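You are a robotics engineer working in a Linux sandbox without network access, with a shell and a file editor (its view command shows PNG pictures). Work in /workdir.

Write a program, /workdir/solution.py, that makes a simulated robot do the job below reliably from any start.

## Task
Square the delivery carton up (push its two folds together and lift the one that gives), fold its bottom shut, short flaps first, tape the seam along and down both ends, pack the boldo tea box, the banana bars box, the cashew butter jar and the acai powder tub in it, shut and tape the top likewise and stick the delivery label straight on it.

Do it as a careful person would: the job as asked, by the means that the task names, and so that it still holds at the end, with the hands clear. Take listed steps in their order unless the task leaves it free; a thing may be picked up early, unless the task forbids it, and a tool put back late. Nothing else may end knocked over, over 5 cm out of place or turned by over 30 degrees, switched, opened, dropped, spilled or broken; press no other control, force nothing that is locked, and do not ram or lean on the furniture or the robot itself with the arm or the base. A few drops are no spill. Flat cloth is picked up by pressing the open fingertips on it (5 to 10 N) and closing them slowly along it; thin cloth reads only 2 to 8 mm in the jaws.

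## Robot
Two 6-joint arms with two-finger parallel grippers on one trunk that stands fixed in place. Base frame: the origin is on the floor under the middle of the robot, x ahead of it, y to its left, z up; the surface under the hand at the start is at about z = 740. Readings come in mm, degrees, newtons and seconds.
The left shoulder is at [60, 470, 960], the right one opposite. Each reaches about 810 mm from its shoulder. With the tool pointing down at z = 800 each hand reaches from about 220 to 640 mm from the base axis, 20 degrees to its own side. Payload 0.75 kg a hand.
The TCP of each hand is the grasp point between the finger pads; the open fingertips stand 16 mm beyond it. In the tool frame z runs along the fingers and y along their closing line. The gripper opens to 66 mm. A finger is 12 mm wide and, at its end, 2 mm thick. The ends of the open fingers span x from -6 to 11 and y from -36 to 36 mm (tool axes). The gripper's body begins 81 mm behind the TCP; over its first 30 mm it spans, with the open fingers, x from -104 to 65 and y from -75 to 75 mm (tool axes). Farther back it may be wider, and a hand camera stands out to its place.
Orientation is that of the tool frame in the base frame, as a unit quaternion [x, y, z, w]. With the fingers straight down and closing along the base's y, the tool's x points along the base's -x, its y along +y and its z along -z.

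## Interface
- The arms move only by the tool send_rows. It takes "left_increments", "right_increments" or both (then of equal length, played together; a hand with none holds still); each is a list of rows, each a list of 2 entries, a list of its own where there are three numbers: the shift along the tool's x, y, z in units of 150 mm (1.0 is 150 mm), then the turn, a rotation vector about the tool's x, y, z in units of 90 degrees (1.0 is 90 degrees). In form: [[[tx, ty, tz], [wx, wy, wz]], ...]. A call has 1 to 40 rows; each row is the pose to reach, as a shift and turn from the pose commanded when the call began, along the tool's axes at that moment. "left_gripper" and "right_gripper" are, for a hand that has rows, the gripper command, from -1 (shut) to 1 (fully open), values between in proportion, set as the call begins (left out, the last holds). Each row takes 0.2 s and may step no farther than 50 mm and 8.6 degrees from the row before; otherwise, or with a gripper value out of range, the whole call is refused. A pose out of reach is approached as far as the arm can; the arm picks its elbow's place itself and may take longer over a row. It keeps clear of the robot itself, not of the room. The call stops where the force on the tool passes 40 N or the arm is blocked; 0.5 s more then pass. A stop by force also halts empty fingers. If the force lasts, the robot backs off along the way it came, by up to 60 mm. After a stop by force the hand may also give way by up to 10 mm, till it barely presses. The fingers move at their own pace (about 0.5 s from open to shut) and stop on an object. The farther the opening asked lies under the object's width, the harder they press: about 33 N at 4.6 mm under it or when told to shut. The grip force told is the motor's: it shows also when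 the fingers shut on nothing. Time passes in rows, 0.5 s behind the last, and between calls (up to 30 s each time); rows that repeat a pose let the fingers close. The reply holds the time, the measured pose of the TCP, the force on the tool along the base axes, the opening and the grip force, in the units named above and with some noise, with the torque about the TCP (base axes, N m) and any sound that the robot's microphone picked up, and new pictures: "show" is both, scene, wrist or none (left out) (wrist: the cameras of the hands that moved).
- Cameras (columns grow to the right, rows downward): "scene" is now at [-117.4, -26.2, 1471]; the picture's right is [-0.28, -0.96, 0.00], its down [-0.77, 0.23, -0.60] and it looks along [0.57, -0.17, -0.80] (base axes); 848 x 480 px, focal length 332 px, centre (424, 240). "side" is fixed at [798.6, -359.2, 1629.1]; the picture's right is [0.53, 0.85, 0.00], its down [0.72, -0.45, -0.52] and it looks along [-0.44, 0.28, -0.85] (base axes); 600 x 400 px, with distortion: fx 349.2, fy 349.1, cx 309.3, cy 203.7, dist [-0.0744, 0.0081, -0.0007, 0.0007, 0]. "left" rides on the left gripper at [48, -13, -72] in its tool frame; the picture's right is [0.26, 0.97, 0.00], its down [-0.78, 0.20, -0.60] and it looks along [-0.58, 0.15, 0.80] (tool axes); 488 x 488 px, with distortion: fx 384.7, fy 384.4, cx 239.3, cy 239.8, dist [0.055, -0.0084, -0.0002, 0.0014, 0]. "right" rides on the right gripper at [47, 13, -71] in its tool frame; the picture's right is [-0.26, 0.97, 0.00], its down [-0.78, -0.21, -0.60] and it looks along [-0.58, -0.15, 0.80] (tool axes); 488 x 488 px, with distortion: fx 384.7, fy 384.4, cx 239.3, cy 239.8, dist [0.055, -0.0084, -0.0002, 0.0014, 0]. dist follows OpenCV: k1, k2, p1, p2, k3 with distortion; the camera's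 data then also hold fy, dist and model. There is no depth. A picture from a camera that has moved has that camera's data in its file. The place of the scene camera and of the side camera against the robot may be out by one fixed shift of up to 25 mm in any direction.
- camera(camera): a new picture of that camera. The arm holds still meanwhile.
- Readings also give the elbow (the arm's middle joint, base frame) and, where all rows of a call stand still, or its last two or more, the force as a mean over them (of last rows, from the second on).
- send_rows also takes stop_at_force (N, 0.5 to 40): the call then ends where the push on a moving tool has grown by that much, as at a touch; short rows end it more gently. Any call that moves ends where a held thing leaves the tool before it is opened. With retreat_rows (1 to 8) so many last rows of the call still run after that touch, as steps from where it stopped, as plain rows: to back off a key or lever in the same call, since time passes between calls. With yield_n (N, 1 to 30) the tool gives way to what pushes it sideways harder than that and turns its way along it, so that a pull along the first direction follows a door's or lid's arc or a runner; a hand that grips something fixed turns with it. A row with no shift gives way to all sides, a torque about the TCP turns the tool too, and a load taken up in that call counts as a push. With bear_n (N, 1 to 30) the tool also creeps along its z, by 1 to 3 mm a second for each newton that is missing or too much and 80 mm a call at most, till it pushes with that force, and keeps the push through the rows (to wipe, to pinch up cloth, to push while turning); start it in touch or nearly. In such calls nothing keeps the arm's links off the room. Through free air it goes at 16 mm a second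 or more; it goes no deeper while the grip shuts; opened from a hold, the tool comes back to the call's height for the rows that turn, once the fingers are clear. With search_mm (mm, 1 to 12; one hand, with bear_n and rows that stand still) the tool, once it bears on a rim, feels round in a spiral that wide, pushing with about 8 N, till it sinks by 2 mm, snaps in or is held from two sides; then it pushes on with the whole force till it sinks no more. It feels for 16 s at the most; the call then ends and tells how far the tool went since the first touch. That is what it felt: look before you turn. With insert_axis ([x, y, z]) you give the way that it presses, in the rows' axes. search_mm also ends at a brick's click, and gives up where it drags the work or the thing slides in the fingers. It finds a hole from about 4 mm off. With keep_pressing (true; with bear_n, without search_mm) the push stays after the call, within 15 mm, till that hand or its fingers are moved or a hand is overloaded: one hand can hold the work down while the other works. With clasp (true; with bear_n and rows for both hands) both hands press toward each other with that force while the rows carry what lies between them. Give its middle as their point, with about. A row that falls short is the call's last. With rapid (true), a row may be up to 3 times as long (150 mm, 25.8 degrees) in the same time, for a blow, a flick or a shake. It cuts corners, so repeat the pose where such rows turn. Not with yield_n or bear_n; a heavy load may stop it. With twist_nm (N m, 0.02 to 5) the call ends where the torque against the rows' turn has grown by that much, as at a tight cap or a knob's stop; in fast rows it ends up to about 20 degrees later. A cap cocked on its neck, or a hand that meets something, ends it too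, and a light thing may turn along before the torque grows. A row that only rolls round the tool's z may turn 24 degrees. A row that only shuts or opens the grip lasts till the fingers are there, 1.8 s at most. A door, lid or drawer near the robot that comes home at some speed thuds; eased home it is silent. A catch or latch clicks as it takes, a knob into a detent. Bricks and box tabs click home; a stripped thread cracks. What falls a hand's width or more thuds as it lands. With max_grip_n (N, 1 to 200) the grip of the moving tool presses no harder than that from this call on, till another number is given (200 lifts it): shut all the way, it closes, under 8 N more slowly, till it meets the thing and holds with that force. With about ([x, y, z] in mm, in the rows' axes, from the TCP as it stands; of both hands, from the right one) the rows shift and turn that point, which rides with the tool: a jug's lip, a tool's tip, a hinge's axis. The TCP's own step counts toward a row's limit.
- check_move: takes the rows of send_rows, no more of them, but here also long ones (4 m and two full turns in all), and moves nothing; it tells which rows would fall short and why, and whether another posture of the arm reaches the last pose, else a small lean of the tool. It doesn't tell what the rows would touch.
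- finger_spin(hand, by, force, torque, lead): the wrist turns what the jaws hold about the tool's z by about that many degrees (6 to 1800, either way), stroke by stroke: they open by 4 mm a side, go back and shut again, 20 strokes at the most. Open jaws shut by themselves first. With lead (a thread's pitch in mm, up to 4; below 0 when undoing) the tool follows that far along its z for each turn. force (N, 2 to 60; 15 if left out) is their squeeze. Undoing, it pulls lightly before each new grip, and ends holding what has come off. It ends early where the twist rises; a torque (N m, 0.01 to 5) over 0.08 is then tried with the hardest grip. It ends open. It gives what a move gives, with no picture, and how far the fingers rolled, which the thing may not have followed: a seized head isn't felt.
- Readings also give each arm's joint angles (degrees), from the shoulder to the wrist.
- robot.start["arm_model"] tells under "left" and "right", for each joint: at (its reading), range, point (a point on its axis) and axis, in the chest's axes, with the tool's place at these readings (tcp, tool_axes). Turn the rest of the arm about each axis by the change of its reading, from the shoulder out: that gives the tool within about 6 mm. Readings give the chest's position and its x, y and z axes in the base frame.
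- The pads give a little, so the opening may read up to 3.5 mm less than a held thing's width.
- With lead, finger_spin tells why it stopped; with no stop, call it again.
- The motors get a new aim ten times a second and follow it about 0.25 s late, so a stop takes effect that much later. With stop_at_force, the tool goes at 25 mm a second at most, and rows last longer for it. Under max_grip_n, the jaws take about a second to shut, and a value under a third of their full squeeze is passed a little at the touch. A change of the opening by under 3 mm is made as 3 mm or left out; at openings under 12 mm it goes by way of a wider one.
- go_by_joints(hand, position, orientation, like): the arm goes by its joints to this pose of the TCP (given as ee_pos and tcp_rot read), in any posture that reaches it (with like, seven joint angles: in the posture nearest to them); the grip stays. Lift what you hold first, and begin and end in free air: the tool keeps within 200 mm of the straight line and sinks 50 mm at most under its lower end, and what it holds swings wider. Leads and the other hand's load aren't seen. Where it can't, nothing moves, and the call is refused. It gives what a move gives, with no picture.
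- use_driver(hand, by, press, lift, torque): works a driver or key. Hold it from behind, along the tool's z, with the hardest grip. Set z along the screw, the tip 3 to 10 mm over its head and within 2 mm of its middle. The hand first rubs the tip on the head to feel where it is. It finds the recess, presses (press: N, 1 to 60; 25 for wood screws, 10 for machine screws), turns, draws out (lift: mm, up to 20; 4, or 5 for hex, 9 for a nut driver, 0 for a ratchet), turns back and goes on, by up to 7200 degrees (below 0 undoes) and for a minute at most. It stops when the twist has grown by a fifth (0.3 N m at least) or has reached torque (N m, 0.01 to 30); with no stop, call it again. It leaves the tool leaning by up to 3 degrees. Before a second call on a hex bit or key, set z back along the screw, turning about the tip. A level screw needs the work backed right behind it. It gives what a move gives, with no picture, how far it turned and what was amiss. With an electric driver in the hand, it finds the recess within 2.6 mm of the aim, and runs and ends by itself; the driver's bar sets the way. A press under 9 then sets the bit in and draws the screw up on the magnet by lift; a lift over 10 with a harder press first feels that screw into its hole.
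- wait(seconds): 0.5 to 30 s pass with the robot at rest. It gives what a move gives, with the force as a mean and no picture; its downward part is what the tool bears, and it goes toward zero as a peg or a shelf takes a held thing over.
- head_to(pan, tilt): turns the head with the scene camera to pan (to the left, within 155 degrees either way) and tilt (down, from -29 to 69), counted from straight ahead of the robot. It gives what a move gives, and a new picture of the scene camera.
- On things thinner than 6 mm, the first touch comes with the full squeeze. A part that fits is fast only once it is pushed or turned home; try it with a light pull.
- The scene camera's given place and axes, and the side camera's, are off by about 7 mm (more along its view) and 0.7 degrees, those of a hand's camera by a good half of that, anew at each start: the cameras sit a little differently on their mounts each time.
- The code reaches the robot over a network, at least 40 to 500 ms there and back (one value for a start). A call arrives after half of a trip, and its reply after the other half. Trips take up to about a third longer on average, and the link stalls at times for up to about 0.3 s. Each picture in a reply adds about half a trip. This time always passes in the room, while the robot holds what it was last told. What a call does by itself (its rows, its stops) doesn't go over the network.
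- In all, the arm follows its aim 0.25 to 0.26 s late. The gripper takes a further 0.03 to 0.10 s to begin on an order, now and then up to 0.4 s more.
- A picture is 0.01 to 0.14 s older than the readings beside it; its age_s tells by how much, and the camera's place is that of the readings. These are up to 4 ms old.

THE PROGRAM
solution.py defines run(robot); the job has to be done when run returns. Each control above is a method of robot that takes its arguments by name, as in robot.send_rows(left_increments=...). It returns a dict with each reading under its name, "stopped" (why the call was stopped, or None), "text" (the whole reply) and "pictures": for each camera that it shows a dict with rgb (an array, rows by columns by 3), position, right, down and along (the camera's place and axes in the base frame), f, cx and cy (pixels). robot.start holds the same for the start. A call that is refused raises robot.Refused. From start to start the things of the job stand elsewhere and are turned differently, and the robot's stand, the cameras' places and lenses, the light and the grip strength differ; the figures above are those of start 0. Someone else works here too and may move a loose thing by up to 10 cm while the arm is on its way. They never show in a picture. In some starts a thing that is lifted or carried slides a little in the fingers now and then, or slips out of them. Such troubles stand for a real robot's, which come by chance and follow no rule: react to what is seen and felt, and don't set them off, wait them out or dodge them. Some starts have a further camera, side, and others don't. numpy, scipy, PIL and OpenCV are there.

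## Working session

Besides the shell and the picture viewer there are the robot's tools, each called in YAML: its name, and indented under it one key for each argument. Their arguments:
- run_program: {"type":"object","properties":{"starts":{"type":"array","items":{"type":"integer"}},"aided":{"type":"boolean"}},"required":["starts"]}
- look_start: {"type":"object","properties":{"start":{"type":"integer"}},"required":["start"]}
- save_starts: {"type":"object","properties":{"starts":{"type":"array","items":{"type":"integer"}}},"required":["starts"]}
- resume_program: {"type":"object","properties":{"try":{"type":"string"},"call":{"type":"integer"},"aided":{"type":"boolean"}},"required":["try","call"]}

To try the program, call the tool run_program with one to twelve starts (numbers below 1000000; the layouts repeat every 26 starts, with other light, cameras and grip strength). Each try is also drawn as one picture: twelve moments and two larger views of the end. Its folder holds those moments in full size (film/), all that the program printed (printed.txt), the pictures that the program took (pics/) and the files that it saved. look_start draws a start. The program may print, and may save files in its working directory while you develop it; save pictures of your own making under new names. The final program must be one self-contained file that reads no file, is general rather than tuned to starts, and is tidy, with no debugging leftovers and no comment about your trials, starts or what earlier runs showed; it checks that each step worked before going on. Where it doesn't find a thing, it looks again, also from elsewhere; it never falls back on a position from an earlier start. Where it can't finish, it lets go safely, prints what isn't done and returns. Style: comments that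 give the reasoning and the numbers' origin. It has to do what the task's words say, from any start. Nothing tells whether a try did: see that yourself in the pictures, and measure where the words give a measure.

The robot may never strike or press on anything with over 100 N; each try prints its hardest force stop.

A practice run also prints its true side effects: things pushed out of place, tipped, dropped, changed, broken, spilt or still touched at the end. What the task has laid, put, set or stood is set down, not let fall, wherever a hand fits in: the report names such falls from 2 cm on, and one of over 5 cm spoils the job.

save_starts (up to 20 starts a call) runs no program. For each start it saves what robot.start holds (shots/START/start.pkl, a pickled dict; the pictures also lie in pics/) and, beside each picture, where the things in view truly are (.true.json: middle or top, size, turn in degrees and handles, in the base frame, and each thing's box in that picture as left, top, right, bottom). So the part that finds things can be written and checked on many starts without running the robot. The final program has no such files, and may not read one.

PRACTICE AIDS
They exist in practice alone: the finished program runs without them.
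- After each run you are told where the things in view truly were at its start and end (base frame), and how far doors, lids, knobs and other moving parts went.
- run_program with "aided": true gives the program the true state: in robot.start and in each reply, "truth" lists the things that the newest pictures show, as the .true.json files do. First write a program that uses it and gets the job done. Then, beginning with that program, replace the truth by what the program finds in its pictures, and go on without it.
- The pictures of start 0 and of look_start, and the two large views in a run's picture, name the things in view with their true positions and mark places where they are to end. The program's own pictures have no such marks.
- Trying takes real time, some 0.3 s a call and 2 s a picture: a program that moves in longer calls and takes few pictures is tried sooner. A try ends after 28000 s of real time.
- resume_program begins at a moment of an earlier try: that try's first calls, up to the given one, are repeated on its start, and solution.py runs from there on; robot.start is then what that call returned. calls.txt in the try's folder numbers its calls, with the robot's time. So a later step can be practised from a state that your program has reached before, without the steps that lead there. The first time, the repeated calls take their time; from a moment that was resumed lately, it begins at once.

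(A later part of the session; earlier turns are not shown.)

```bash
cd /workdir && cat src/60_job.py | sed -n 1,400p
```

```text
# ------------------------------------------------------------------- the job
# Where the carton stands (y, and the seam's yaw), from the arms' lengths: for
# folding and taping both hands reach it there, for packing the right one reaches
# down into it. It stands as near as x = 430, or as the table's edge allows.
FOLDING, PACKING, TURNED = (-135, -27), (-280, -27), (-220, 35)
NEAREST = 430.0
ASIDE = 0, 0, -30, -60, 25, -90, 50  # how far from there it is stood after the hands have so often found no room
GOES = len(ASIDE)     # how often a step is begun before the job is given up
SQUEEZE = 28.0        # N that push the flat carton's folds together, the joints' friction included
FIRMER = 0, 1.3, 2.6  # N more on a wall for each new go, where the tape does not take


class Job(Bench):
    def __init__(self, robot):
        super().__init__(robot)
        self.carton = Thing("carton", lying_carton, (-145, -35), (0,))
        self.gun = Thing("tape gun", gun_shape, loose=(0,), guesses=[(0,), (180,)])
        self.gun_place = None  # its state as it was first found
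        self.feeder = Thing("label feeder", feeder_shape)
        self.label, self.hanging_label = Thing("label", label_shape), Thing("label in hand", hanging_label_shape)
        self.leaflet = Thing("leaflet", leaflet_shape, (-45, 45))
        self.berths = {Good("boldo tea box", (100, 50, 60), "green", 12): Berth(20, 20, 13, 8, 16, -46, 16),
                       Good("banana bars box", (100, 45, 42), "yellow", 20): Berth(16, 20, 9, 12, 12, 36, 16),
                       Good("cashew butter jar", (54, 54, 66), "brown", 24, 25): Berth(17, 0, 22, 0, 0, -4, -37),
                       Good("acai powder tub", (52, 52, 75), "purple", 20, 24.4): Berth(22, 0, 22, 0, 0, -4, 37)}
        self.loose_goods = list(self.berths)
        self.troubles = []     # what has gone wrong in the step in hand
        self.labelled = False
        self.unbroken = False  # whether the strip in hand was heard to run from wall to wall
        self.sprung = ()  # the angles that the standing carton's upper flaps take when they are let go

    # -- getting ready
    def survey(self):
        """Calibrate, and find everything."""
        views = self.calibrate()
        self.find_table(views[0])
        things = [self.carton, self.leaflet, self.gun, self.feeder, *self.loose_goods]
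        for thing in things:
            angles = {self.carton: [FLAT], self.gun: [0]}.get(thing, [])
            thing.state = vec(0, 0, TABLE + GUN_HALF * (thing is self.gun), 0, *angles)
            if self.search(thing, views[0]):
                self.things.append(thing)
        self.find(*things)
        self.refit(self.carton, views, rise=8)
        self.refit(self.carton, views, rise=8)
        self.top = self.carton.state[2]
        for thing in things[1:]:
            thing.state[2] += self.top - TABLE
            self.refit(thing, views, rise=2)
        self.gun_place = self.gun.state

    def station(self, y, yaw, z=None):
        """A state for the standing carton, with a corner at most 10 mm over the table's edge.

        Farther out it is turned as the way from the right shoulder turns, by a degree in 13 mm.
        """
        corners = np.array([rot_z(yaw) @ vec(-END, side * SIDE, 0) for side in (-1, 1)])
        x = next((x for x in np.arange(NEAREST, 520, 5) if self.inside_table(corners + (x, y, 0)).min() > -10), 520)
        return vec(x, y, self.carton.state[2] if z is None else z, yaw - (x - NEAREST) / 13)

    def fixtures(self):
        """The parts that are to stay where they are."""
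        return self.obstacles((self.carton, "table", *self.loose_goods))

    # -- moving goods about
    def shift(self, good, hand, spots, suits):
        """Set a good down at the first of some spots that is free and suits; tells whether there is one."""
        others = self.obstacles((good, "table"))
        spots = np.c_[spots, np.full(len(spots), good.state[2])]
        spots = spots[(self.inside_table(spots) > 45) & (gaps_to(spots + 8 * Z, others) > good.size[1] / 2 + 28)]

        def put_ways(grasp):
            held_at = atan2(grasp[1][1, 2], grasp[1][0, 2])
            for spot, yaw in itertools.product(spots, (0, -25, 25)):
                state = np.r_[spot, bearing(hand, spot) + yaw - held_at]
                spheres = filling(good.at(state))
                if self.inside_table(spheres).min() > 27 and gap_between(spheres, others) > 25 and suits(state):
                    yield put_legs(compose((spot, rot_z(state[3])), grasp), good.depth + 25)

        for picks in shift_picks(good, hand):
            try:
                pick = self.choose(hand, picks, good, good.opening, (good,))
                ways = itertools.islice(put_ways(pick.legs["down"].poses[0]), 60)
                put = self.choose(hand, ways, None, good.opening, (good,), least=8)
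            except Trouble:
                continue
            self.take(pick, good.size[1], good.squeeze, 0.1)
            self.set_down(put)
            self.find(good)
            return True
        return False

    def bring(self, good, hand, to, can_take):
        """One hand sets a good down where the other can take it, best so that a slip leaves it on the table."""
        spots = cells_round((420, 0), (200, 160), 20)
        cost = np.linalg.norm(spots - SHOULDER[to][:2], axis=1) - np.minimum(self.inside_table(spots), 130)
        return self.shift(good, hand, spots[np.argsort(cost)], lambda state: good.allows(state, can_take))

    def make_room(self, *swept, but=None):
        """Set the goods aside that stand within some spheres."""
        spheres = np.vstack(swept)
        spheres = spheres[spheres[:, 2] - spheres[:, 3] < self.top + 110]

        def aside(good, hand):
            side = np.sign(SHOULDER[hand][1])
            spots = cells_round((420, 280 if hand == "left" else -800), (200, 260), 20)
            spots = spots[gaps_to(np.c_[spots, np.full(len(spots), self.top + 30)], self.gun.parts) > 110]
            return self.shift(good, hand, spots[np.argsort(np.linalg.norm(spots - (420, 480 * side), axis=1))],
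                              lambda state: gap_between(spheres, good.at(state)) > 30
                              and (hand == "left" or good.allows(state, lambda: self.packing_pick(good, 10))))

        def across(good, hand):
            return self.bring(good, hand, "left", lambda: self.choose(
                "left", pick_ways(good, "left", 45, 24), good, WIDE, (good,), least=8))
        for _ in range(8):
            goods = [good for good in self.loose_goods
                     if good is not but and len(spheres) and gap_between(spheres, good.parts) < 14]
            if not goods:
                return
            self.park(*HANDS)
            goods.sort(key=lambda good: -good.state[1])
            moves = (aside, "left"), (aside, "right"), (across, "right")
            if not any(move(good, hand) for move, hand in moves for good in goods):
                break
        raise Cramped("the goods leave no room to work")

    def plan(self, hand, ways, thing=None, opening=None, skip=(), **limits):
        """Choose a way, if need be one from which goods have to be set aside first."""
        ways = list(ways)
        try:
            return self.choose(hand, ways, thing, opening, skip, **limits)
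        except Trouble:
            return self.choose(hand, ways, thing, opening, (*skip, *self.loose_goods), **limits)

    # -- squaring up
    def opened(self):
        """The angle of the lying carton's walls, where it is plainly more than flat."""
        return self.carton.state[4] if self.carton.state[4] > 6 else 0

    def squaring_ways(self, least=3):
        """Both hands' ways to open the carton where it lies, and the room that this and standing it up take."""
        carton, skip = self.carton, (self.carton, "table", *HANDS)
        if abs(carton.state[3] + 90) > 19:
            raise Trouble("the carton lies askew")
        force = SQUEEZE + 3 * min(2, len(self.troubles))
        left = self.plan("left", flat_left_ways(force), carton, 0, skip, least=least)
        # Pushing across its own plane the arm is so soft that its command would run too far ahead of it.
        if abs(giving("left", left.start, SQUEEZE * carton.pose[1][:, 0])[0]) > 5.6 - least / 10:
            raise Trouble("the carton lies askew")
        right = self.plan("right", flat_right_ways(force, self.opened()), carton, 50, skip, least=least)
        _, _, swept = self.tip_up_way(np.r_[carton.state[:4], 90], least)
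        return left, right, np.vstack([self.swept(left), self.swept(right), swept])

    def drag(self):
        """Pull the flat carton toward where both hands reach its folds; not far, as its turning is hard to foresee."""
        carton, start = self.carton, self.carton.state
        fixed = self.fixtures()
        room = min(10, gap_between(filling(carton.parts), fixed) - 3)
        spots = [vec(x, y, 0) for x in range(45, 230, 15) for y in (0, 70, -70)]
        places = options((-160, -135, -190, -110, -215, -85), (-90, -83, -97, -76, -104), (0, -20, 20, -35))
        for y, yaw, ahead in places:
            x = max(NEAREST + 10, NEAREST + 105 - self.inside_table(vec(NEAREST, y - 40))) + ahead
            goal = vec(x, y, start[2], yaw, start[4])
            there = (gap_between(filling(carton.at(goal)), fixed) > 10
                     and carton.allows(goal, lambda: self.squaring_ways(9)))
            if not there:
                continue
            step = start + (goal - start) / max(1, norm(goal[:2] - start[:2]) / 80, abs(yaw - start[3]) / 22)

            def misfit(state):
                return norm((state - step) * (1, 1, 0, 2.5, 0))
            for spot in sorted(spots, key=lambda spot: misfit(pulled(start, step, spot)[-1]) + abs(spot[1]) / 5):
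                states = pulled(start, step, spot)
                swept = np.vstack([filling(carton.at(state)) for state in states[1:]])
                on_table = min(self.inside_table(state[:3] + rot_z(state[3]) @ spot) for state in states) > 25
                way = (on_table and misfit(states[-1]) < 0.8 * misfit(start) and gap_between(swept, fixed) > room
                       and possible(self.plan, "right", pull_ways(states, spot), None, 0, (carton, "table")))
                if way:
                    self.make_room(swept, self.swept(way), there[2])
                    self.travel(way)
                    self.confirm(carton)
                    self.do("press", way)
                    way.offset = np.clip((self.now["right_ft_force"][2] - 22) / 2.5, -2, 6) * Z  # 22 N, at 2.5 N a mm
                    self.do("slide away", way)
                    carton.state = states[-1]
                    self.park("right")
                    return self.follow(carton, 80)
        raise Trouble("there is no place to square the carton up")

    def fingertip(self, hand):
        """Where the end of a hand's lower finger is."""
        p, R = self.pose(hand)
        return p + TIP * R[:, 2] - (self.opening(hand) / 2 + 1) * np.sign(R[2, 1]) * R[:, 1]

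    def span(self):
        return norm(self.fingertip("left") - self.fingertip("right"))

    def meet_fold(self, way, above):
        """Feel for the table, and bring a fingertip to the fold so far above it; gives the table's height.

        A tip 3 mm off the crease loses much of the push's lever. The soft joints miss alike each
        time, so a second go makes up for the first one's miss.
        """
        self.do("touch", way)
        table = self.fingertip(way.hand)[2]
        way.offset = (table - self.top + 1) * Z
        for _ in range(4):
            self.do("level meet", way)
            low = table + above - self.fingertip(way.hand)[2]
            if abs(low) < 1.3:
                break
            way.offset = way.offset + 0.8 * low * Z
        return table

    def break_open(self, left, right):
        """Push the folds together and begin to lift the right one; at 24 degrees they are 8 mm nearer."""
        self.do("squeeze", left, right)
        before = self.span()
        self.do("start", left, right)
        nearer, pushed = before - self.span(), self.now["right_ft_force"] @ self.carton.pose[1][:, 0]
        if nearer < 3 and pushed > 6:
            self.do("sink meet", left, right)
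        if not (3 < nearer < 18 and pushed > 6):
            raise Trouble("the flat carton does not open")

    def see_corner(self):
        """Tells whether the lying carton's walls stand about square."""
        self.follow(self.carton, 40)
        return abs(self.carton.state[4] - 90) < 14

    def square(self):
        """Open the flat carton; then take its walls past square so that they stay."""
        carton = self.carton
        if carton.loose[0] and self.see_corner():
            return
        for _ in range(9):
            if not possible(self.squaring_ways):
                self.drag()
        left, right, swept = self.squaring_ways()
        self.make_room(swept)
        self.reach(left, right)
        table = self.top
        if self.opened():
            self.do("touch meet", left)
            self.do("level meet", right)
        else:
            self.meet_fold(left, 1.6)
            table = self.meet_fold(right, 8.2)
        carton.loose, carton.guesses = (6,), [(corner,) for corner in np.arange(FLAT, 120, 11)]
        if self.opened() < 20:
            self.break_open(left, right)
        self.do("rise stand", left, right)
        self.do("hold", right)
        self.do("away", left)
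        self.park("left")
        if not self.see_corner():
            raise Trouble("the carton has slipped from under the fingers")
        right.offset = (table - self.top - 1.5) * Z
        self.do("past far", right)
        self.call("wait", seconds=10)  # the creases set in about that time
        self.do("back ease away", right)
        if not self.see_corner():
            raise Trouble("the carton does not stay square")

    def tip_up_way(self, state, least=0):
        goal = self.station(*FOLDING, self.top + FLAP + HIGH)
        path = tip_up_path(state, goal)
        way = self.plan("right", tip_up_ways(path, state[4]), None, 40, (self.carton, "left"), least=least)
        carried = [filling(placed(carton_parts((0,) * 4, 0, 90), pose)) for pose in path]
        return goal, way, np.vstack([self.swept(way), *carried])

    def stand_up(self):
        """Stand the carton bottom up where it is to be folded."""
        carton = self.carton
        if carton.shape is lying_carton:
            goal, way, swept = self.tip_up_way(carton.state)
            self.make_room(swept)
            self.travel(way)
            self.confirm(carton)
            self.pinch(way)
            self.do("lift", way)
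            self.check_pinch("right")
            carton.shape, carton.yaws, carton.loose, carton.guesses = standing_carton, (-100, 80), (5, 5, 5, 5, 0), ()
            carton.state, self.sprung = np.r_[goal, np.zeros(5)], (0,) * 4
            self.do("carry down", way)
            self.grip(right=40)
            self.do("away", way)
        self.follow(carton, 32)

    def check_pinch(self, hand):
        if not 1 < self.opening(hand) < 9:
            raise Trouble("the fingers do not hold the flap")

    def pinch(self, way):
        self.do("pinch", way)
        self.grip(rows=4, **{way.hand: 0})
        self.check_pinch(way.hand)

    def clasp(self, ways, swept):
        """Take the carton between both hands along their ways, slowly at either end; 8 N hold it."""
        self.make_room(swept, *map(self.swept, ways))
        self.travel(*ways)
        self.confirm(self.carton)
        self.settle(*HANDS)
        self.do("meet", *ways)
        pairs = list(zip(*(way.poses("turn") for way in ways)))
        for k, (left, right) in enumerate(pairs):
            push = 14 * unit(right[0] - left[0])
            pace = 25 if 1 < k < len(pairs) - 1 else 7
            self.move(dict(left=[left], right=[right]), pace, push=dict(left=push, right=-push))
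        self.do("away", *ways)

    def steer(self, y, yaw, within=18):
        """Slide the standing carton to a station, unless it is within so many mm of it and a third as many degrees."""
        carton, cramped = self.carton, sum(isinstance(why, Cramped) for why in self.troubles)
        goal, within = self.station(y + ASIDE[cramped], yaw), 12 if cramped else within
        if gap_between(filling(carton.at(np.r_[goal, carton.state[4:]])), self.fixtures()) < 20:
            goal = self.station(y, yaw)
        # The full carton would bend an upright flap that is held far from its crease; folded flaps leave room for less.
        side, depth, opening = (LEFT, 20, 20) if self.sprung[RIGHT] else (RIGHT, 40 if self.loose_goods else 64, 36)
        for _ in range(3):
            off = goal - carton.state[:4]
            if norm(off[:2]) < within and abs(off[3]) < within / 3:
                return
            states = np.linspace(carton.state, np.r_[goal, carton.state[4:]], 5)
            path = [(state[:3], rot_z(state[3])) for state in states]
            swept = np.vstack([filling(carton.at(state)) for state in states])
            pinches = steer_ways(path, side, carton.state[4 + LEFT] * (side == LEFT), depth)
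            way = self.sprung[side] < 90 and possible(self.plan, "right", pinches, None, opening, (carton,))
            if way:
                self.make_room(swept, self.swept(way))
                self.travel(way)
                self.confirm(carton)
                self.pinch(way)
                self.do("slide", way)
                self.grip(right=opening)
                self.do("away", way)
            else:
                path = [(0, shifted(pose, -Z * HIGH / 2)) for pose in path]
                ways = [self.plan(hand, clasp_ways(path, hand), None, WIDE, (carton, *HANDS)) for hand in HANDS]
                self.clasp(ways, swept)
            carton.state = states[-1]
            self.park(*HANDS)
            self.follow(carton, 60)

    # -- shutting an end
    def see_flaps(self, *expected, within=20):
        self.carton.state[4:8] = expected
        return self.follow(self.carton, within)

    def check_push(self, far, near):
        """A short flap that does not give shoves the carton toward the other, and may wedge between the fingers."""
        p, R = self.carton.pose
        lost = possible(self.see_flaps, far, 0, near, 0, within=44) is None
        slid = (self.carton.state[:3] - p) @ R[:, 0]
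        if lost or abs(slid) > 10:
            self.sprung = (0, 0, far, 0) if slid < 0 else (far, 0, 0, 0)
            self.grip(left=WIDE, right=WIDE)
            raise Trouble("a short flap has not given way")

    def push_short_flaps(self, near, far):
        """Fold both short flaps at once, so that the pushes balance."""
        self.do("near", near, far)
        self.settle(*HANDS)
        self.do("tip", near, far)
        if not any(self.sprung):
            self.check_push(30, 30)
        self.do("lean flat", near, far)
        self.do("away", far)
        self.check_push(54, 94)
        self.sprung = 54, 0, 54, 0

    def fold_short_flaps(self):
        """Fold both short flaps, and the left long one till it keeps them down; gives the way that holds them."""
        carton, ahead = self.carton, self.sprung[FAR] - self.sprung[NEAR]
        near = self.plan("left", fold_near_ways(ahead < 0), carton, 36, (NEAR, "right"))
        far = self.plan("right", fold_far_ways(ahead > 0), carton, 44, (FAR, NEAR, "left"), least=-3)
        self.make_room(self.swept(near), self.swept(far))
        self.reach(near, far)
        self.push_short_flaps(near, far)
        hold = self.choose("right", hold_shorts_ways(), carton, WIDE, (FAR, NEAR), least=-3)
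        self.move(dict(right=hold.poses("over")), 25, dict(right=WIDE))
        self.settle("right")
        self.do("press hold", hold)
        self.do("away", near)
        self.see_flaps(90, 0, 90, 0)
        pinch = self.choose("left", break_left_ways(), carton, 30, (carton,), enough=5)
        self.travel(pinch)
        self.pinch(pinch)
        self.do("turn back", pinch)
        self.sprung = 85, 35, 85, 0
        self.grip(left=30)
        self.do("away", pinch)
        self.see_flaps(90, 35, 90, 0)
        return hold

    def shut(self):
        """Fold the upper flaps in, the short ones first. The long ones spring half open, but keep those down."""
        carton = self.carton
        self.steer(*FOLDING, 30 if self.sprung[LEFT] else 18)
```

```bash
cd /workdir && cat src/60_job.py | sed -n 400,740p
```

```text
        self.steer(*FOLDING, 30 if self.sprung[LEFT] else 18)
        hold = None if self.sprung[LEFT] else self.fold_short_flaps()
        if not self.sprung[RIGHT]:
            left = self.choose("left", fold_left_ways(), carton, WIDE, (carton,))
            self.travel(left)
            self.do("down near", left)
            self.sprung = 88, 52, 88, 0
            if hold:
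                self.do("away", hold)
            self.see_flaps(90, 90, 90, 0)
            right = self.choose("right", fold_right_ways(), carton, 36, (carton,))
            self.travel(right)
            self.do("near", right)
            self.settle("right")
            self.do("tip lean flat", left, right)
            self.sprung = 88, 52, 88, 52
            self.call("wait", seconds=4)
            self.do("away", left, right)
        self.park(*HANDS)
        self.see_flaps(*self.sprung)
        views = self.look("scene")
        for side in SIDES:
            self.scan(carton, views, 4 + side, (self.sprung[side], 0))
        if 0 in carton.state[4:8]:
            self.sprung = self.sprung[FAR], carton.state[4 + LEFT], self.sprung[NEAR], carton.state[4 + RIGHT]
            raise Trouble("a flap still stands up")

    # -- taping
    def gun_home(self):
        """The way toward the right shoulder, in the lying gun's axes."""
        return unit((SHOULDER["right"] - self.gun.state[:3]) * (1, 1, 0)) @ self.gun.pose[1]

    def gun_lifts(self):
        """The lifts that keep the gun clear of other things, and the elbow bent under its weight."""
        gun, others = self.gun, self.obstacles((self.gun, "table"))
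        room = min(10, gap_between(filling(gun.parts), others) - 3)
        for lift in gun_lifts(self.gun_home()):
            poses = [compose(gun.pose, pose) for pose in lift[1:]]
            swept = np.vstack([filling(placed(gun_shape(), compose(pose, inverse(GUN_GRASP)))) for pose in poses])
            if max(stretch("right", pose) for pose in poses) < 545 and gap_between(swept, others) > room:
                yield lift

    def gun_pick(self):
        ways = (dict(over=leg(shifted(lift[0], 75 * Z)), down=leg(lift[0], pace=20), up=leg(*lift[1:], pace=16))
                for lift in self.gun_lifts() if not self.gun.state[4])
        return self.choose("right", ways, self.gun, 45, (self.gun, "table"))

    def right_gun(self):
        """A gun that has fallen wrong side up or awry is hoisted by its tail and laid down in its place."""
        gun = self.gun
        self.take(self.choose("right", hoist_ways(gun.state[4], self.gun_home()), gun, 45, (gun,)), HANDLE, 200, GUN_KG)
        self.held["right"] = gun, GUN_HANGING
        self.put_gun_back()
        self.find(gun)

    def take_gun(self):
        if not possible(self.gun_pick):
            self.right_gun()
        self.take(self.gun_pick(), HANDLE, 200, GUN_KG)
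        self.held["right"] = self.gun, inverse(GUN_GRASP)

    def check_gun(self):
        """Measure how the gun sits in the fingers; it slips mostly by turning about the line between the pads."""
        gun, grip = self.held["right"]
        pose, doubt = compose(self.pose("right"), grip), vec(3, 1, 3, 1, 4, 1)
        seen = self.look("scene"), self.screens(gun), mark_step(gun)

        def shape(x):
            return placed(gun_shape(), compose(pose, (x[:3], turn(x[3:]))))

        def score(x):
            return match(seen[0], shape(x), *seen[1:])[0]
        guesses = (vec(slid, 0, 0, 0, swung, 0) for slid, swung in options((0, 12), (0, 4, 8, -4)))
        x = max((fit(shape, guess, doubt, *seen) for guess in guesses), key=lambda x: score(x) - abs(x[0]) / 400)
        if score(x) < SURE:
            raise Trouble("the tape gun has slipped in the fingers")
        self.held["right"] = gun, compose(grip, (x[:3], turn(x[3:])))

    def put_gun_back(self):
        if self.held["right"][1] is GUN_HANGING:
            return self.set_down(self.choose("right", lower_ways(self.gun_place), None, 45, ("table",), least=0))
        ways = (dict(over=leg(lift[-1]), down=leg(*lift[-2::-1], pace=14), up=leg(shifted(lift[0], 75 * Z), pace=25))
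                for lift in self.gun_lifts())
        self.set_down(self.choose("right", ways, self.gun, 45, ("table",), least=0))

    def taping(self, firmer=0):
        pried = 3.3 * max(0, self.opening("right") - HANDLE)  # the jaws part by 0.3 mm a degree
        return tape_legs(self.held["right"][1], self.carton.state[2], self.now["right_gripper_force"], firmer, pried)

    def roll(self, names, firmer=0):
        """Go along legs of the taping; tells whether tape came off the roll, which is heard about once a second."""
        before = len(self.heard)
        for name in names.split():
            self.do(name, Way("right", self.taping(firmer), self.carton))
        return "rip" in self.heard[before:]

    def gun_has_slid(self, by):
        self.held["right"] = self.gun, compose(self.held["right"][1], (by * X, np.eye(3)))

    def tape_far_end(self):
        """Start the strip on the far wall and bring it onto the seam; tells whether it took."""
        self.roll("behind")
        self.settle("right")
        firmer = next((firmer for firmer in FIRMER if self.roll("stick", firmer)), None)
        self.heard = []
        self.roll("climb ease", firmer or 0)
        for _ in range(3):
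            self.roll("mount")
            if norm(self.miss("right")[:2]) < 6:
                break
            self.gun_has_slid(7)  # it has caught on the edge, so it hangs lower than was thought
        return self.roll("begin") and firmer is not None

    def tape_seam(self):
        """Run on to the near edge. The height of the hand meanwhile shows whether the gun has slid in the jaws."""
        self.roll("run")
        p, R = compose(self.pose("right"), self.held["right"][1])
        high = (p + R @ ROLLER)[2] - (self.carton.state[2] + BOARD + ROLLER_R)
        self.gun_has_slid(high if abs(high) > 4 else 0)
        self.roll("edge dip")

    def tape_near_end(self):
        """Run the strip down the near wall and cut it; tells whether it came there unbroken."""
        self.roll("dismount touch")
        farther = self.miss("right") @ self.carton.pose[1][:, 0]
        self.gun_has_slid(-farther if farther > 3 else 0)
        firmer = next((firmer for firmer in FIRMER if self.roll("lean upper", firmer) or "snap" in self.heard), 0)
        unbroken, self.heard = "snap" not in self.heard, []
        self.roll("lower", firmer)
        for cut in range(5):
            if self.heard[-1:] != ["snap"]:
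                self.roll(f"cut{cut}")
        self.roll("away")
        return unbroken

    def see_strip(self):
        """Correct the carton's place by the strip on its top, which shows best between the hands."""
        def strip(state):
            return placed([block(BOARD * Z, (2 * END, TAPE_WIDTH, 0.2))], (state[:3], rot_z(state[3])))
        carton = self.carton
        carton.state[:4] = fit(strip, carton.state[:4], vec(6, 6, 0, 3), self.look("scene"),
                               self.screens(carton), 8, (12, 8, 4))

    def strip_shows(self):
        """Whether the seam and 42 mm of the near wall are redder than the card beside them; tape adds 0.45 or more."""
        view, = self.look("scene")
        line = np.r_[np.linspace((100, 0, BOARD), (-100, 0, BOARD), 12), np.linspace((-END, 0, -12), (-END, 0, -39), 5)]
        p, R = self.carton.pose
        left, on, right = (look_up(view.tones, view.project(p + (line + y * Y) @ R.T))[:, 1] for y in (54, 0, -54))
        return (on - (left + right) / 2).min() > 0.25

    def tape(self):
        """Hold the long flaps down and run one strip from the far wall over the seam down the near wall."""
        carton = self.carton
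        if not (self.unbroken and self.strip_shows()):
            self.unbroken = False
            self.steer(*FOLDING, 30)
            hold = self.plan("left", hold_shut_ways(), carton, WIDE, (carton, "right"))
            self.park("right")
            self.reach(hold)
            self.do("near press", hold)
            if self.miss("left")[2] > 8:
                raise Trouble("the flaps do not shut")
            self.see_flaps(90, 90, 90, 90)
            self.find(self.gun)
            self.take_gun()
            self.travel(self.choose("right", [self.taping()], carton, None, (carton, "left", "stand"), least=-10))
            self.check_gun()
            far = self.tape_far_end()
            self.do("away", hold)  # from here on the roller keeps the flaps down
            self.park("left")
            self.tape_seam()
            self.sprung = (90,) * 4
            possible(self.follow, carton, 36)  # the gun may have nudged it, and so may the left hand
            down = self.choose("left", hold_down_ways(), carton, WIDE, (carton,))
            self.travel(down)
            self.do("press", down)
            self.see_strip()
            self.unbroken = self.tape_near_end() and far
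            self.do("away", down)
            self.park("left")
            self.put_gun_back()
            self.follow(carton, 40)
        if not (self.unbroken and self.strip_shows()):
            raise Trouble("the tape did not take from end to end")
        self.unbroken = False

    # -- packing
    def turn_over(self):
        """Clasp the carton between both hands and turn it onto its bottom."""
        carton = self.carton
        if carton.state[8]:
            return self.follow(carton, 40)
        self.steer(*FOLDING, 60)
        skip = (carton, *HANDS)
        for y, yaw, sense in options((0, -40, 40, -80, 80), (0, 15, -15, 30), (1, -1)):
            goal = self.station(TURNED[0] + y, TURNED[1] + yaw, self.top + BOARD + HIGH)
            path = turn_over_path(carton, goal, sense)
            swept = np.vstack([filling(placed(carton_parts((90,) * 4, 0, 90), pose)) for _, pose in path])
            try:
                if gap_between(swept, self.fixtures()) > 10:
                    ways = [self.plan(hand, clasp_ways(path, hand), None, WIDE, skip) for hand in HANDS]
                    break
            except Trouble:
                pass
        else:
            raise Cramped("the hands have no room to turn the carton over")
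        self.clasp(ways, swept)
        carton.state, self.sprung = np.r_[goal, 0, 0, 0, 0, 90], (0,) * 4
        self.park(*HANDS)
        self.follow(carton, 40)

    def packing_pick(self, good, least=4):
        berth = fitted(self.berths[good], good)
        return self.choose("right", pick_ways(good, "right", berth.lean, berth.depth, berth.ahead, (-90,)),
                           good, good.opening, (good, "left"), least=least)

    def pack(self, good):
        """The right hand lowers a good into the carton; the left one first brings it within its reach."""
        carton = self.carton
        if good not in self.loose_goods:
            return
        self.steer(*PACKING)
        for _ in range(3):
            if not possible(self.packing_pick, good):
                self.park("right")
                if not self.bring(good, "left", "right", lambda: self.packing_pick(good, 10)):
                    way = self.plan("left", itertools.chain(*shift_picks(good, "left")), good, good.opening, (good,))
                    self.make_room(self.swept(way), but=good)
        self.take(self.packing_pick(good), good.size[1] - 2, good.squeeze, 0.1)
        way = self.choose("right", [berth_legs(good, fitted(self.berths[good], good))], carton, None, (carton,))
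        self.reach(way)
        self.do("near", way)
        self.settle("right")
        self.do("down", way)
        if self.miss("right")[2] > 10 or abs(self.opening("right") - good.size[1]) > 9:
            self.do("up away", way)
            raise Trouble(f"the {good.name} has not reached the carton's floor")
        self.let_go("right", min(WIDE, good.size[1] + 10))
        self.things.remove(good)
        self.loose_goods.remove(good)
        self.do("up away", way)
        self.follow(carton)

    # -- the label
    def take_label(self):
        """Pinch the label's end and lift it off the feeder."""
        label, carton = self.label, self.carton
        self.park(*HANDS)
        self.follow(self.feeder, STRAY)
        self.steer(*FOLDING, 60)
        label.state = np.r_[compose(self.feeder.pose, (LABEL_AT, np.eye(3)))[0], self.feeder.state[3]]
        self.follow(label, 50)
        pick = self.choose("left", label_pick_ways(), label, 24, (self.feeder,))
        # Putting it back would spoil it, so both hands must have room to stick it on.
        self.choose("left", label_lay_ways(pick.legs["down"].poses[0][1]), carton, 0, (carton,))
        self.choose("right", label_press_ways(), carton, 46, (carton, "left"))
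        self.reach(pick)
        self.do("down", pick)
        self.grip(left=0)
        self.do("up", pick)
        self.held["left"] = self.hanging_label, inverse(pick.legs["down"].poses[0])

    def stick_label(self):
        """The left hand lays the label on. The right one holds it while those fingers peel off, and presses it on."""
        carton, label, lay = self.carton, self.label, None
        if not self.labelled:
            if "left" not in self.held:
                self.take_label()
            lay = self.choose("left", label_lay_ways(self.held["left"][1][1].T), carton, None, (carton,))
            self.reach(lay)
            if paint(self.look("scene")[0], placed(self.load("left"), self.pose("left")))[0] < 0.25:
                del self.held["left"]
                raise Trouble("the label has not come along")
            self.do("lay", lay)
            del self.held["left"]
            self.labelled = True
        press = self.choose("right", label_press_ways(), carton, 46, (carton, "left"))
        self.travel(press)
        self.do("press", press)
        if lay:
            self.grip(left=14)
            self.do("peel away", lay)
            self.park("left")
        self.do(" ".join(list(press.legs)[2:]), press)
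        self.park(*HANDS)
        self.follow(carton, 40)
        label.state = np.r_[compose(carton.pose, (LABEL_PLACE + BOARD * Z, np.eye(3)))[0], carton.state[3]]
        self.follow(label, 30)
        if abs(label.state[3] - carton.state[3]) > 8:
            raise Trouble("the label is not straight")

    def recover(self):
        """Get the hands free and clear, and see afresh where everything is."""
        self.withdraw()
        for hand, (thing, _) in list(self.held.items()):
            if thing is self.gun:
                self.put_gun_back()
            elif thing in self.berths:
                self.put_back(hand, "table")
        if self.gun_place is not None:  # else the survey is still to be made
            self.carton.state[4:4 + len(self.sprung)] = self.sprung
            possible(self.find, *self.things)  # what is not found now fails the step that needs it

    def give_up(self):
        self.recover()
        if "left" in self.held:
            self.hanging_label.state = self.label.state
            self.put_back("left", self.feeder)
        self.park(*HANDS)

    def stages(self):
        packing = [(f"pack the {good.name}", lambda good=good: self.pack(good)) for good in self.berths]
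        return [("find the things", self.survey), ("square the carton up", self.square),
                ("stand it bottom up", self.stand_up), ("shut the bottom", self.shut), ("tape the bottom", self.tape),
                ("turn the carton over", self.turn_over), *packing,
                ("shut the top", self.shut), ("tape the top", self.tape), ("stick the label on", self.stick_label)]


def run(robot):
    job = Job(robot)
    stages = job.stages()
    while stages and len(job.troubles) < GOES:
        try:
            if job.troubles:
                job.recover()
            stages[0][1]()
            stages, job.troubles = stages[1:], []
        except (Trouble, ValueError) as why:  # the latter where a picture shows too little for a fit
            job.troubles.append(why)
    if stages:
        possible(job.give_up)
        print(f"Gave up, as {job.troubles[-1]}. Not done: " + "; ".join(name for name, _ in stages) + ".")
```

```bash
cd /workdir/dev && cat x8.py; grep -n "def gun_lifts" -A32 ../src/45_ways.py; grep -n "def swing" -A25 ../src/20_rig.py; grep -n "def take" -A40 ../src/50_bench.py
```

```text
from tr import *
t=Try(128); j=t.job(625); r=t.read(625); r2=t.read(626)
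for h in HANDS: j.arms[h].q=r[h]['q']
print('start',I(r['right']['q']),'stop at',I(r2['right']['pose'][0]),I(posture('right',r2['right']['pose'],1)))
j.things.remove(j.gun); j.held['right']=j.gun,inverse(GUN_GRASP); j.arms['right'].load=GUN_KG
T=j.route('right',vec(7,24,95,-71,-59,59),22); last=None
for k,q in enumerate(T):
    p,R=compose(forward('right',q),inverse(GUN_GRASP)); m=p+R@GUN_MIDDLE
    if k%3==0: print(k,I(q),'tcp',I(p),'mid',I(m),'nose',R[:,0],'up',R[:,2],'v',last is not None and round(5*norm(m-last)))
    last=m
print(j.table.state)
231:def gun_lifts(home):
232-    """The hand's poses from the grip on the lying gun till it is up; home: the way toward the shoulder.
233-
234-    Lifted level, the gun would swing down between the pads. So it is slid nearer if it lies far
235-    out, and tilted on its nose before it leaves the table.
236-    """
237-    for slide, down, yaw, last in options((0, 40, 80, 120, 160), (-90, -60, -30, 0), ASKEW, (72, 62, 54)):
238-        toward = rot_z(down) @ X
239-        nose = ROLLER + ROLLER_R * toward - GUN_HALF * Z
240-
241-        def at(tilt, up=0, by=slide):
242-            R = turn(np.cross(Z, toward) * tilt)
243-            return compose((by * home + up * Z, rot_z(yaw)), compose((nose - R @ nose, R), GUN_GRASP))
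244-        yield [at(0, 0, 0), at(0, 1), at(18), at(36), at(54), at(min(64, last), 4), at(last, 60)]
245-
246-
247-GUN_TAIL = vec(-75, 0, -4)  # held here, the gun pivots between the fingertips and hangs nose down
248-GUN_HANGING = TIP * Z - rot_y(-90) @ GUN_TAIL, rot_y(-90)
249-
250-
251-def hoist_ways(over, home):
252-    """Up till the gun's nose is clear of the table; over: how it lies; home: the way toward the shoulder."""
253-    for cant, yaw, slide, lean in options((0, 12, 22), ASKEW, (0, 100, 200), (0, 25, -25, 50, -50)):
254-        R = rot_z(over + yaw) @ rot_y(180)
255-        grasp = tip_at(GUN_TAIL, rot_x(-cant * np.sign(home[1])) @ R @ rot_y(lean))
256-        yield dict(over=leg(shifted(grasp, 70 * Z)), down=leg(grasp, pace=20),
257-                   up=leg(tip_at(GUN_TAIL + slide * home + 280 * Z, R), pace=14))
258-
259-
260-def lower_ways(state):
261-    """The hanging gun lands on its nose, is laid over on an arc about that, and slid on into a state.
262-
263-    The fingers lean at first, so that their friction keeps the nose ahead.
98:    def swing(self, hand, q):
99-        """Go to a posture by the robot's own joint move, which also crosses a straight wrist."""
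100-        arm = self.arms[hand]
101-        if arm.q is None:
102-            arm.q = self.joints(hand)
103-        before = arm.q, arm.way, arm.trim
104-        arm.trim, arm.push = np.zeros(6), np.zeros(3)
105-        command = arm.command(q)
106-        p, R = forward(hand, command)
107-        try:
108-            reply = self.call("go_by_joints", hand=hand, position=p.tolist(),
109-                              orientation=Rotation.from_matrix(R).as_quat().tolist(),
110-                              like=np.insert(command, 2, 0).tolist())
111-        except self.robot.Refused as why:
112-            arm.q, arm.way, arm.trim = before
113-            raise Trouble(f"the {hand} arm refuses a joint move: {why}")
114-        arm.sent = p, R
115-        if reply["stopped"]:
116-            self.lose_track(reply["stopped"])
117-
118-    def lose_track(self, why):
119-        """After a stop the robot takes the measured poses as the commanded ones."""
120-        for hand, arm in self.arms.items():
121-            arm.q, arm.sent, arm.trim = self.joints(hand), self.read_pose(hand), np.zeros(6)
122-        raise Trouble(f"a move was stopped: {why}")
123-
68:    def take_charge(self, hand):
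69-        """Rows count from the pose last commanded; a small joint move makes that a known one."""
70-        self.swing(hand, self.joints(hand) - vec(0, 2, 1, 0, 0, 0))
71-
72-    def screens(self, thing):
73-        """The parts that may hide a thing."""
74-        carried = [placed(self.load(hand), self.pose(hand)) for hand in self.held if self.held[hand][0] is not thing]
75-        return sum(carried, self.obstacles((thing, "table")))
76-
77-    def refit(self, thing, views, starts=None, rise=0):
78-        """Correct a thing's state from the best of some guesses; tells how well it shows there, 0 if not.
79-
80-        rise: the doubt of its height.
81-        """
82-        others, step = self.screens(thing), mark_step(thing)
83-        doubt = np.r_[6, 6, rise, 4 * (np.ptp(thing.yaws) > 1), thing.loose]
84-        found = [(0, thing.state)]
85-        for start in starts or [thing.state]:
86-            state = fit(thing.at, start, doubt, views, others, step)
87-            edges, colour = match(views, thing.at(state), others, step)[0], paint(views[0], thing.at(state))[0]
88-            stayed = start is thing.state  # then plain edges will do, for an arm's shadow changes the colours
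89-            if edges >= SURE and colour >= 0.2 or stayed and edges >= 1.5 * SURE:
90-                found.append((edges + 0.5 * colour + 0.04 * stayed, state))
91-        score, thing.state = max(found, key=lambda one: one[0])
92-        return score
93-
94-    def search(self, thing, view, cells=None, yaws=None, more=()):
95-        """Seek a thing in a view at some places, else all over the table; more views help to fit it."""
96-        parts = thing.at(thing.state * np.r_[0, 0, 1, 0, np.ones(len(thing.loose))])
97-        if cells is None and thing.state[2] > self.top + 90:  # far off, so tall a thing would show against the room
98-            cells = cells_round(thing.state[:2], 150, 7)
99-        elif cells is None:
100-            cells = cells_round(self.table.parts[0].middle[:2], (480, 720), 8)
101-            free = gaps_to(np.c_[cells, np.full(len(cells), self.top + 30)], self.screens(thing)) > 5
102-            cells = cells[free & (self.inside_table(cells) > -20)]
103-            core = min((part for part in parts if part.colour not in (None, "white")),
104-                       key=lambda part: (not part.round, norm(part.middle[:2])))
105-            spots = cells[np.argsort(-paint(view, [core], (cells - core.middle[:2]) @ np.eye(2, 3)))[:1500]]
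106-            cells = cells[cdist(cells, spots).min(1) <= norm(core.middle[:2]) + 1]
107-        reach = max(norm(part.middle[:2]) + max(part.half) for part in parts)
108-        yaws = np.arange(*(yaws or thing.yaws), atan2(14, reach))
--
221:    def take(self, way, width, force, kg):
222-        """Grip a way's thing and lift it."""
223-        hand, thing = way.hand, way.thing
224-        self.reach(way)
225-        self.centre(way)
226-        self.do("down", way)
227-        self.grip(rows=6, force=force, **{hand: 0})
228-        if abs(self.opening(hand) - width) > 7:
229-            raise Trouble(f"the fingers missed the {thing.name}")
230-        self.things.remove(thing)
231-        self.held[hand] = thing, inverse(way.legs["down"].poses[-1])
232-        self.arms[hand].load = kg
233-        self.do("up", way)
234-
235-    def let_go(self, hand, opening):
236-        thing, grip = self.held.pop(hand)
237-        p, R = compose(self.pose(hand), grip)
238-        thing.state = np.r_[p[:2], thing.state[2], atan2(R[1, 0], R[0, 0]), thing.state[4:]]
239-        self.things.append(thing)
240-        self.arms[hand].load = 0.0
241-        self.grip(**{hand: opening})
242-
243-    def set_down(self, way):
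244-        self.travel(Stand(way.hand, way.start))
245-        self.settle(way.hand)
246-        self.do("down", way)
247-        self.let_go(way.hand, way.opening)
248-        self.do("up", way)
249-
250-    def put_back(self, hand, *onto):
251-        thing, grip = self.held[hand]
252-        poses = [compose((thing.state[:3] + Z, rot_z(thing.state[3] + yaw)), inverse(grip)) for yaw in ASKEW]
253-        self.set_down(self.choose(hand, (put_legs(pose, 75) for pose in poses), None, WIDE, onto, least=0))
254-
255-    def withdraw(self):
256-        """After a trouble: let go of the carton, draw the hands back, and note what has dropped out of them."""
257-        self.call("wait", seconds=1.5)  # by then emptied fingers have shut
258-        for hand in HANDS:
259-            arm = self.arms[hand]
260-            if arm.load and self.opening(hand) < 9:
261-                self.let_go(hand, 30)
```

```bash
cd /workdir && grep -n "up R .* o2" -A7 runs/097_start128/log.txt | cut -c1-220 | tail -30; grep -n "up R .* o2" -A7 runs/085_start22/log.txt | cut -c1-220 | tail -12
```

```text
199:  #283 t532 up R m[-2,1,-2] F[3,-6,-10] o22 
200-    chose R ['behind', 'stick'] [0] gap 61 [8,20,87,-79,-58,74]
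201-    grip [0.1 0.  0.1] [-0.1  1.5  0.1]
202-  #288 t548 behind R m[-1,0,-4] F[0,0,0] o22 
203-  ! 291 send_rows ['heard: rip'] None
204-  #291 t551 stick R m[-2,0,0] F[7,0,-13] o25 
205-  ! 292 send_rows ['heard: rip'] None
206-  #292 t553 climb R m[-2,1,1] F[8,3,-12] o26 
--
435:  #625 t1076 up R m[-2,2,-2] F[2,-3,-10] o22 
436-    chose R ['behind', 'stick'] [0] gap 47 [7,24,95,-71,-59,59]
437-  ! 626 send_rows ['heard: thud', 'stopped in row 32 (right hand): the held thing left the tool; the commanded pose is now the measured one'] stopped in row 32 (right hand): the held thing left the tool; the commande
438-  EXC <run_path>.Trouble: a move was stopped: stopped in row 32 (right hand): the held thing left the tool; the commanded pose is now the measured one < lose_track:373 < play:403 < travel:727 < tape:2455 < go:2749
439-  RECOVER
440-    see leaflet [631] 0.53 [702,-138,742,6] d[0,-1,0,0]
441-    see label feeder [631] 0.52 [648,184,741,11] d[0,0,0,0]
442-    see carton [631] 0.59 [432,-147,847,-29,87,52,89,51,90] d[0,1,0,0,-1,0,1,-1,0]
202-  #334 t595 stick R m[-4,-2,2] F[8,1,-11] o25 C[464,-67,866] y155 t90 W87 B:90,90,90,90 
203-  ! 335 send_rows ['heard: rip'] None
204-  #336 t597 climb R m[-2,-1,2] F[8,2,-12] o25 C[464,-67,866] y155 t90 W87 B:90,90,90,90 
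--
439:  #735 t1208 up R m[2,-1,3] F[1,-2,-11] o22 C[470,-74,792] y-27 t90 W87 B:89,?,90,? T:90,90,90,90 
440-    chose R ['behind', 'stick'] [0] gap 42 [8,26,92,-72,-60,60]
441-  ! 736 send_rows ['heard: thud', 'stopped in row 29 (right hand): the held thing left the tool; the commanded pose is now the measured one'] stopped in row 29 (right hand): the held thing left the tool; the commande
442-  EXC <run_path>.Trouble: a move was stopped: stopped in row 29 (right hand): the held thing left the tool; the commanded pose is now the measured one < lose_track:358 < play:388 < travel:704 < tape:2254 < go:2542
443-  RECOVER
444-    see leaflet [740] 0.57 [649,-283,737,-12] d[0,-1,0,0]
445-    see label feeder [740] 0.47 [564,25,737,-20] d[0,0,0,0]
446-    see carton [740] 0.61 [431,-141,843,-27,87,52,89,50,90] d[0,1,0,0,-1,0,1,-2,0]
```

```bash
cd /workdir/dev && python3 x8.py; grep -c "left the tool" ../runs/097_start*/log.txt ../runs/085_start22/log.txt; grep "left the tool" ../runs/0{85,87,90,97}_start*/log.txt | grep '!' | sed -e 's/.*runs.//' | cut -c1-110
```

```text
start [-31,50,67,33,107,127] stop at [636,-537,1140] [-7,7,91,-1,13,71]
0 [-30,47,68,37,103,125] tcp [488,-578,872] mid [545,-549,894] nose [0.9 0.3 0.1] up [ 0.2 -0.8  0.6] v False
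3 [-26,39,72,52,90,121] tcp [552,-537,937] mid [601,-516,978] nose [0.9 0.2 0.4] up [-0.1 -0.8  0.6] v 178
6 [-23,30,75,66,78,117] tcp [600,-502,1020] mid [636,-491,1076] nose [0.7 0.  0.7] up [-0.4 -0.8  0.4] v 178
9 [-19,22,79,80,66,112] tcp [627,-477,1113] mid [649,-476,1177] nose [ 0.5 -0.2  0.9] up [-0.7 -0.7  0.2] v 169
12 [-16,19,80,74,56,108] tcp [637,-469,1118] mid [654,-457,1182] nose [ 0.4 -0.   0.9] up [-0.7 -0.6  0.3] v 80
15 [-13,19,79,59,48,103] tcp [646,-475,1089] mid [660,-441,1145] nose [0.4 0.3 0.9] up [-0.7 -0.5  0.5] v 61
18 [-10,18,79,43,40,99] tcp [655,-487,1077] mid [665,-435,1118] nose [0.3 0.6 0.7] up [-0.8 -0.3  0.6] v 40
21 [-7,18,79,27,32,94] tcp [667,-497,1082] mid [670,-433,1103] nose [0.2 0.8 0.5] up [-0.8 -0.1  0.6] v 21
24 [-4,17,78,12,24,90] tcp [679,-498,1102] mid [676,-431,1100] nose [0.1 1.  0.2] up [-0.9 -0.   0.5] v 12
27 [-1,17,78,-4,15,85] tcp [691,-486,1133] mid [683,-424,1107] nose [-0.   1.  -0.1] up [-0.9  0.   0.3] v 25
30 [1,17,78,-14,-10,82] tcp [701,-452,1224] mid [702,-398,1183] nose [-0.   0.9 -0.4] up [-1.  -0.1 -0.1] v 350
33 [2,18,82,-29,-22,76] tcp [699,-407,1201] mid [699,-370,1145] nose [-0.1  0.7 -0.7] up [-1.  -0.2 -0.2] v 86
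36 [4,20,86,-43,-34,71] tcp [683,-350,1166] mid [685,-331,1101] nose [-0.1  0.5 -0.9] up [-0.9 -0.4 -0.2] v 107
39 [5,22,91,-57,-47,65] tcp [648,-291,1119] mid [654,-288,1051] nose [-0.1  0.2 -1. ] up [-0.7 -0.7 -0.1] v 128
42 [7,24,95,-71,-59,59] tcp [592,-242,1063] mid [605,-249,997] nose [-0.1  0.  -1. ] up [-0.5 -0.9  0. ] v 144
[1035.5 -125.1  740.     8.3  729.7]
../runs/097_start116/log.txt:0
../runs/097_start117/log.txt:0
../runs/097_start118/log.txt:2
../runs/097_start119/log.txt:0
../runs/097_start120/log.txt:0
../runs/097_start121/log.txt:2
../runs/097_start122/log.txt:0
../runs/097_start123/log.txt:0
../runs/097_start125/log.txt:0
../runs/097_start126/log.txt:2
../runs/097_start127/log.txt:0
../runs/097_start128/log.txt:2
../runs/085_start22/log.txt:4
085_start18/log.txt:  ! 438 send_rows ['stopped in row 3 (right hand): the held thing left the tool; the comma
085_start18/log.txt:  ! 538 send_rows ['stopped in row 3 (right hand): the held thing left the tool; the comma
085_start18/log.txt:  ! 589 send_rows ['stopped in row 3 (left hand): the held thing left the tool; the comman
085_start22/log.txt:  ! 496 send_rows ['stopped in row 3 (right hand): the held thing left the tool; the comma
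085_start22/log.txt:  ! 736 send_rows ['heard: thud', 'stopped in row 29 (right hand): the held thing left the
085_start5/log.txt:  ! 456 send_rows ['stopped in row 3 (right hand): the held thing left the tool; the comman
087_start38/log.txt:  ! 423 send_rows ['heard: thud', 'stopped in row 7 (right hand): the held thing left the 
087_start45/log.txt:  ! 230 send_rows ['stopped in row 5 (right hand): the held thing left the tool; the comma
090_start37/log.txt:  ! 402 send_rows ['stopped in row 1 (left hand): the held thing left the tool; the comman
090_start40/log.txt:  ! 384 send_rows ['stopped in row 4 (right hand): the held thing left the tool; the comma
090_start44/log.txt:  ! 464 send_rows ['stopped in row 6 (left hand): the held thing left the tool; the comman
090_start48/log.txt:  ! 121 send_rows ['stopped in row 1 (right hand): the held thing left the tool; the comma
097_start118/log.txt:  ! 466 send_rows ['heard: thud', 'stopped in row 6 (left hand): the held thing left the 
097_start121/log.txt:  ! 453 send_rows ['stopped in row 1 (left hand): the held thing left the tool; the comma
097_start126/log.txt:  ! 139 send_rows ['stopped in row 3 (right hand): the held thing left the tool; the comm
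097_start128/log.txt:  ! 626 send_rows ['heard: thud', 'stopped in row 32 (right hand): the held thing left th
```

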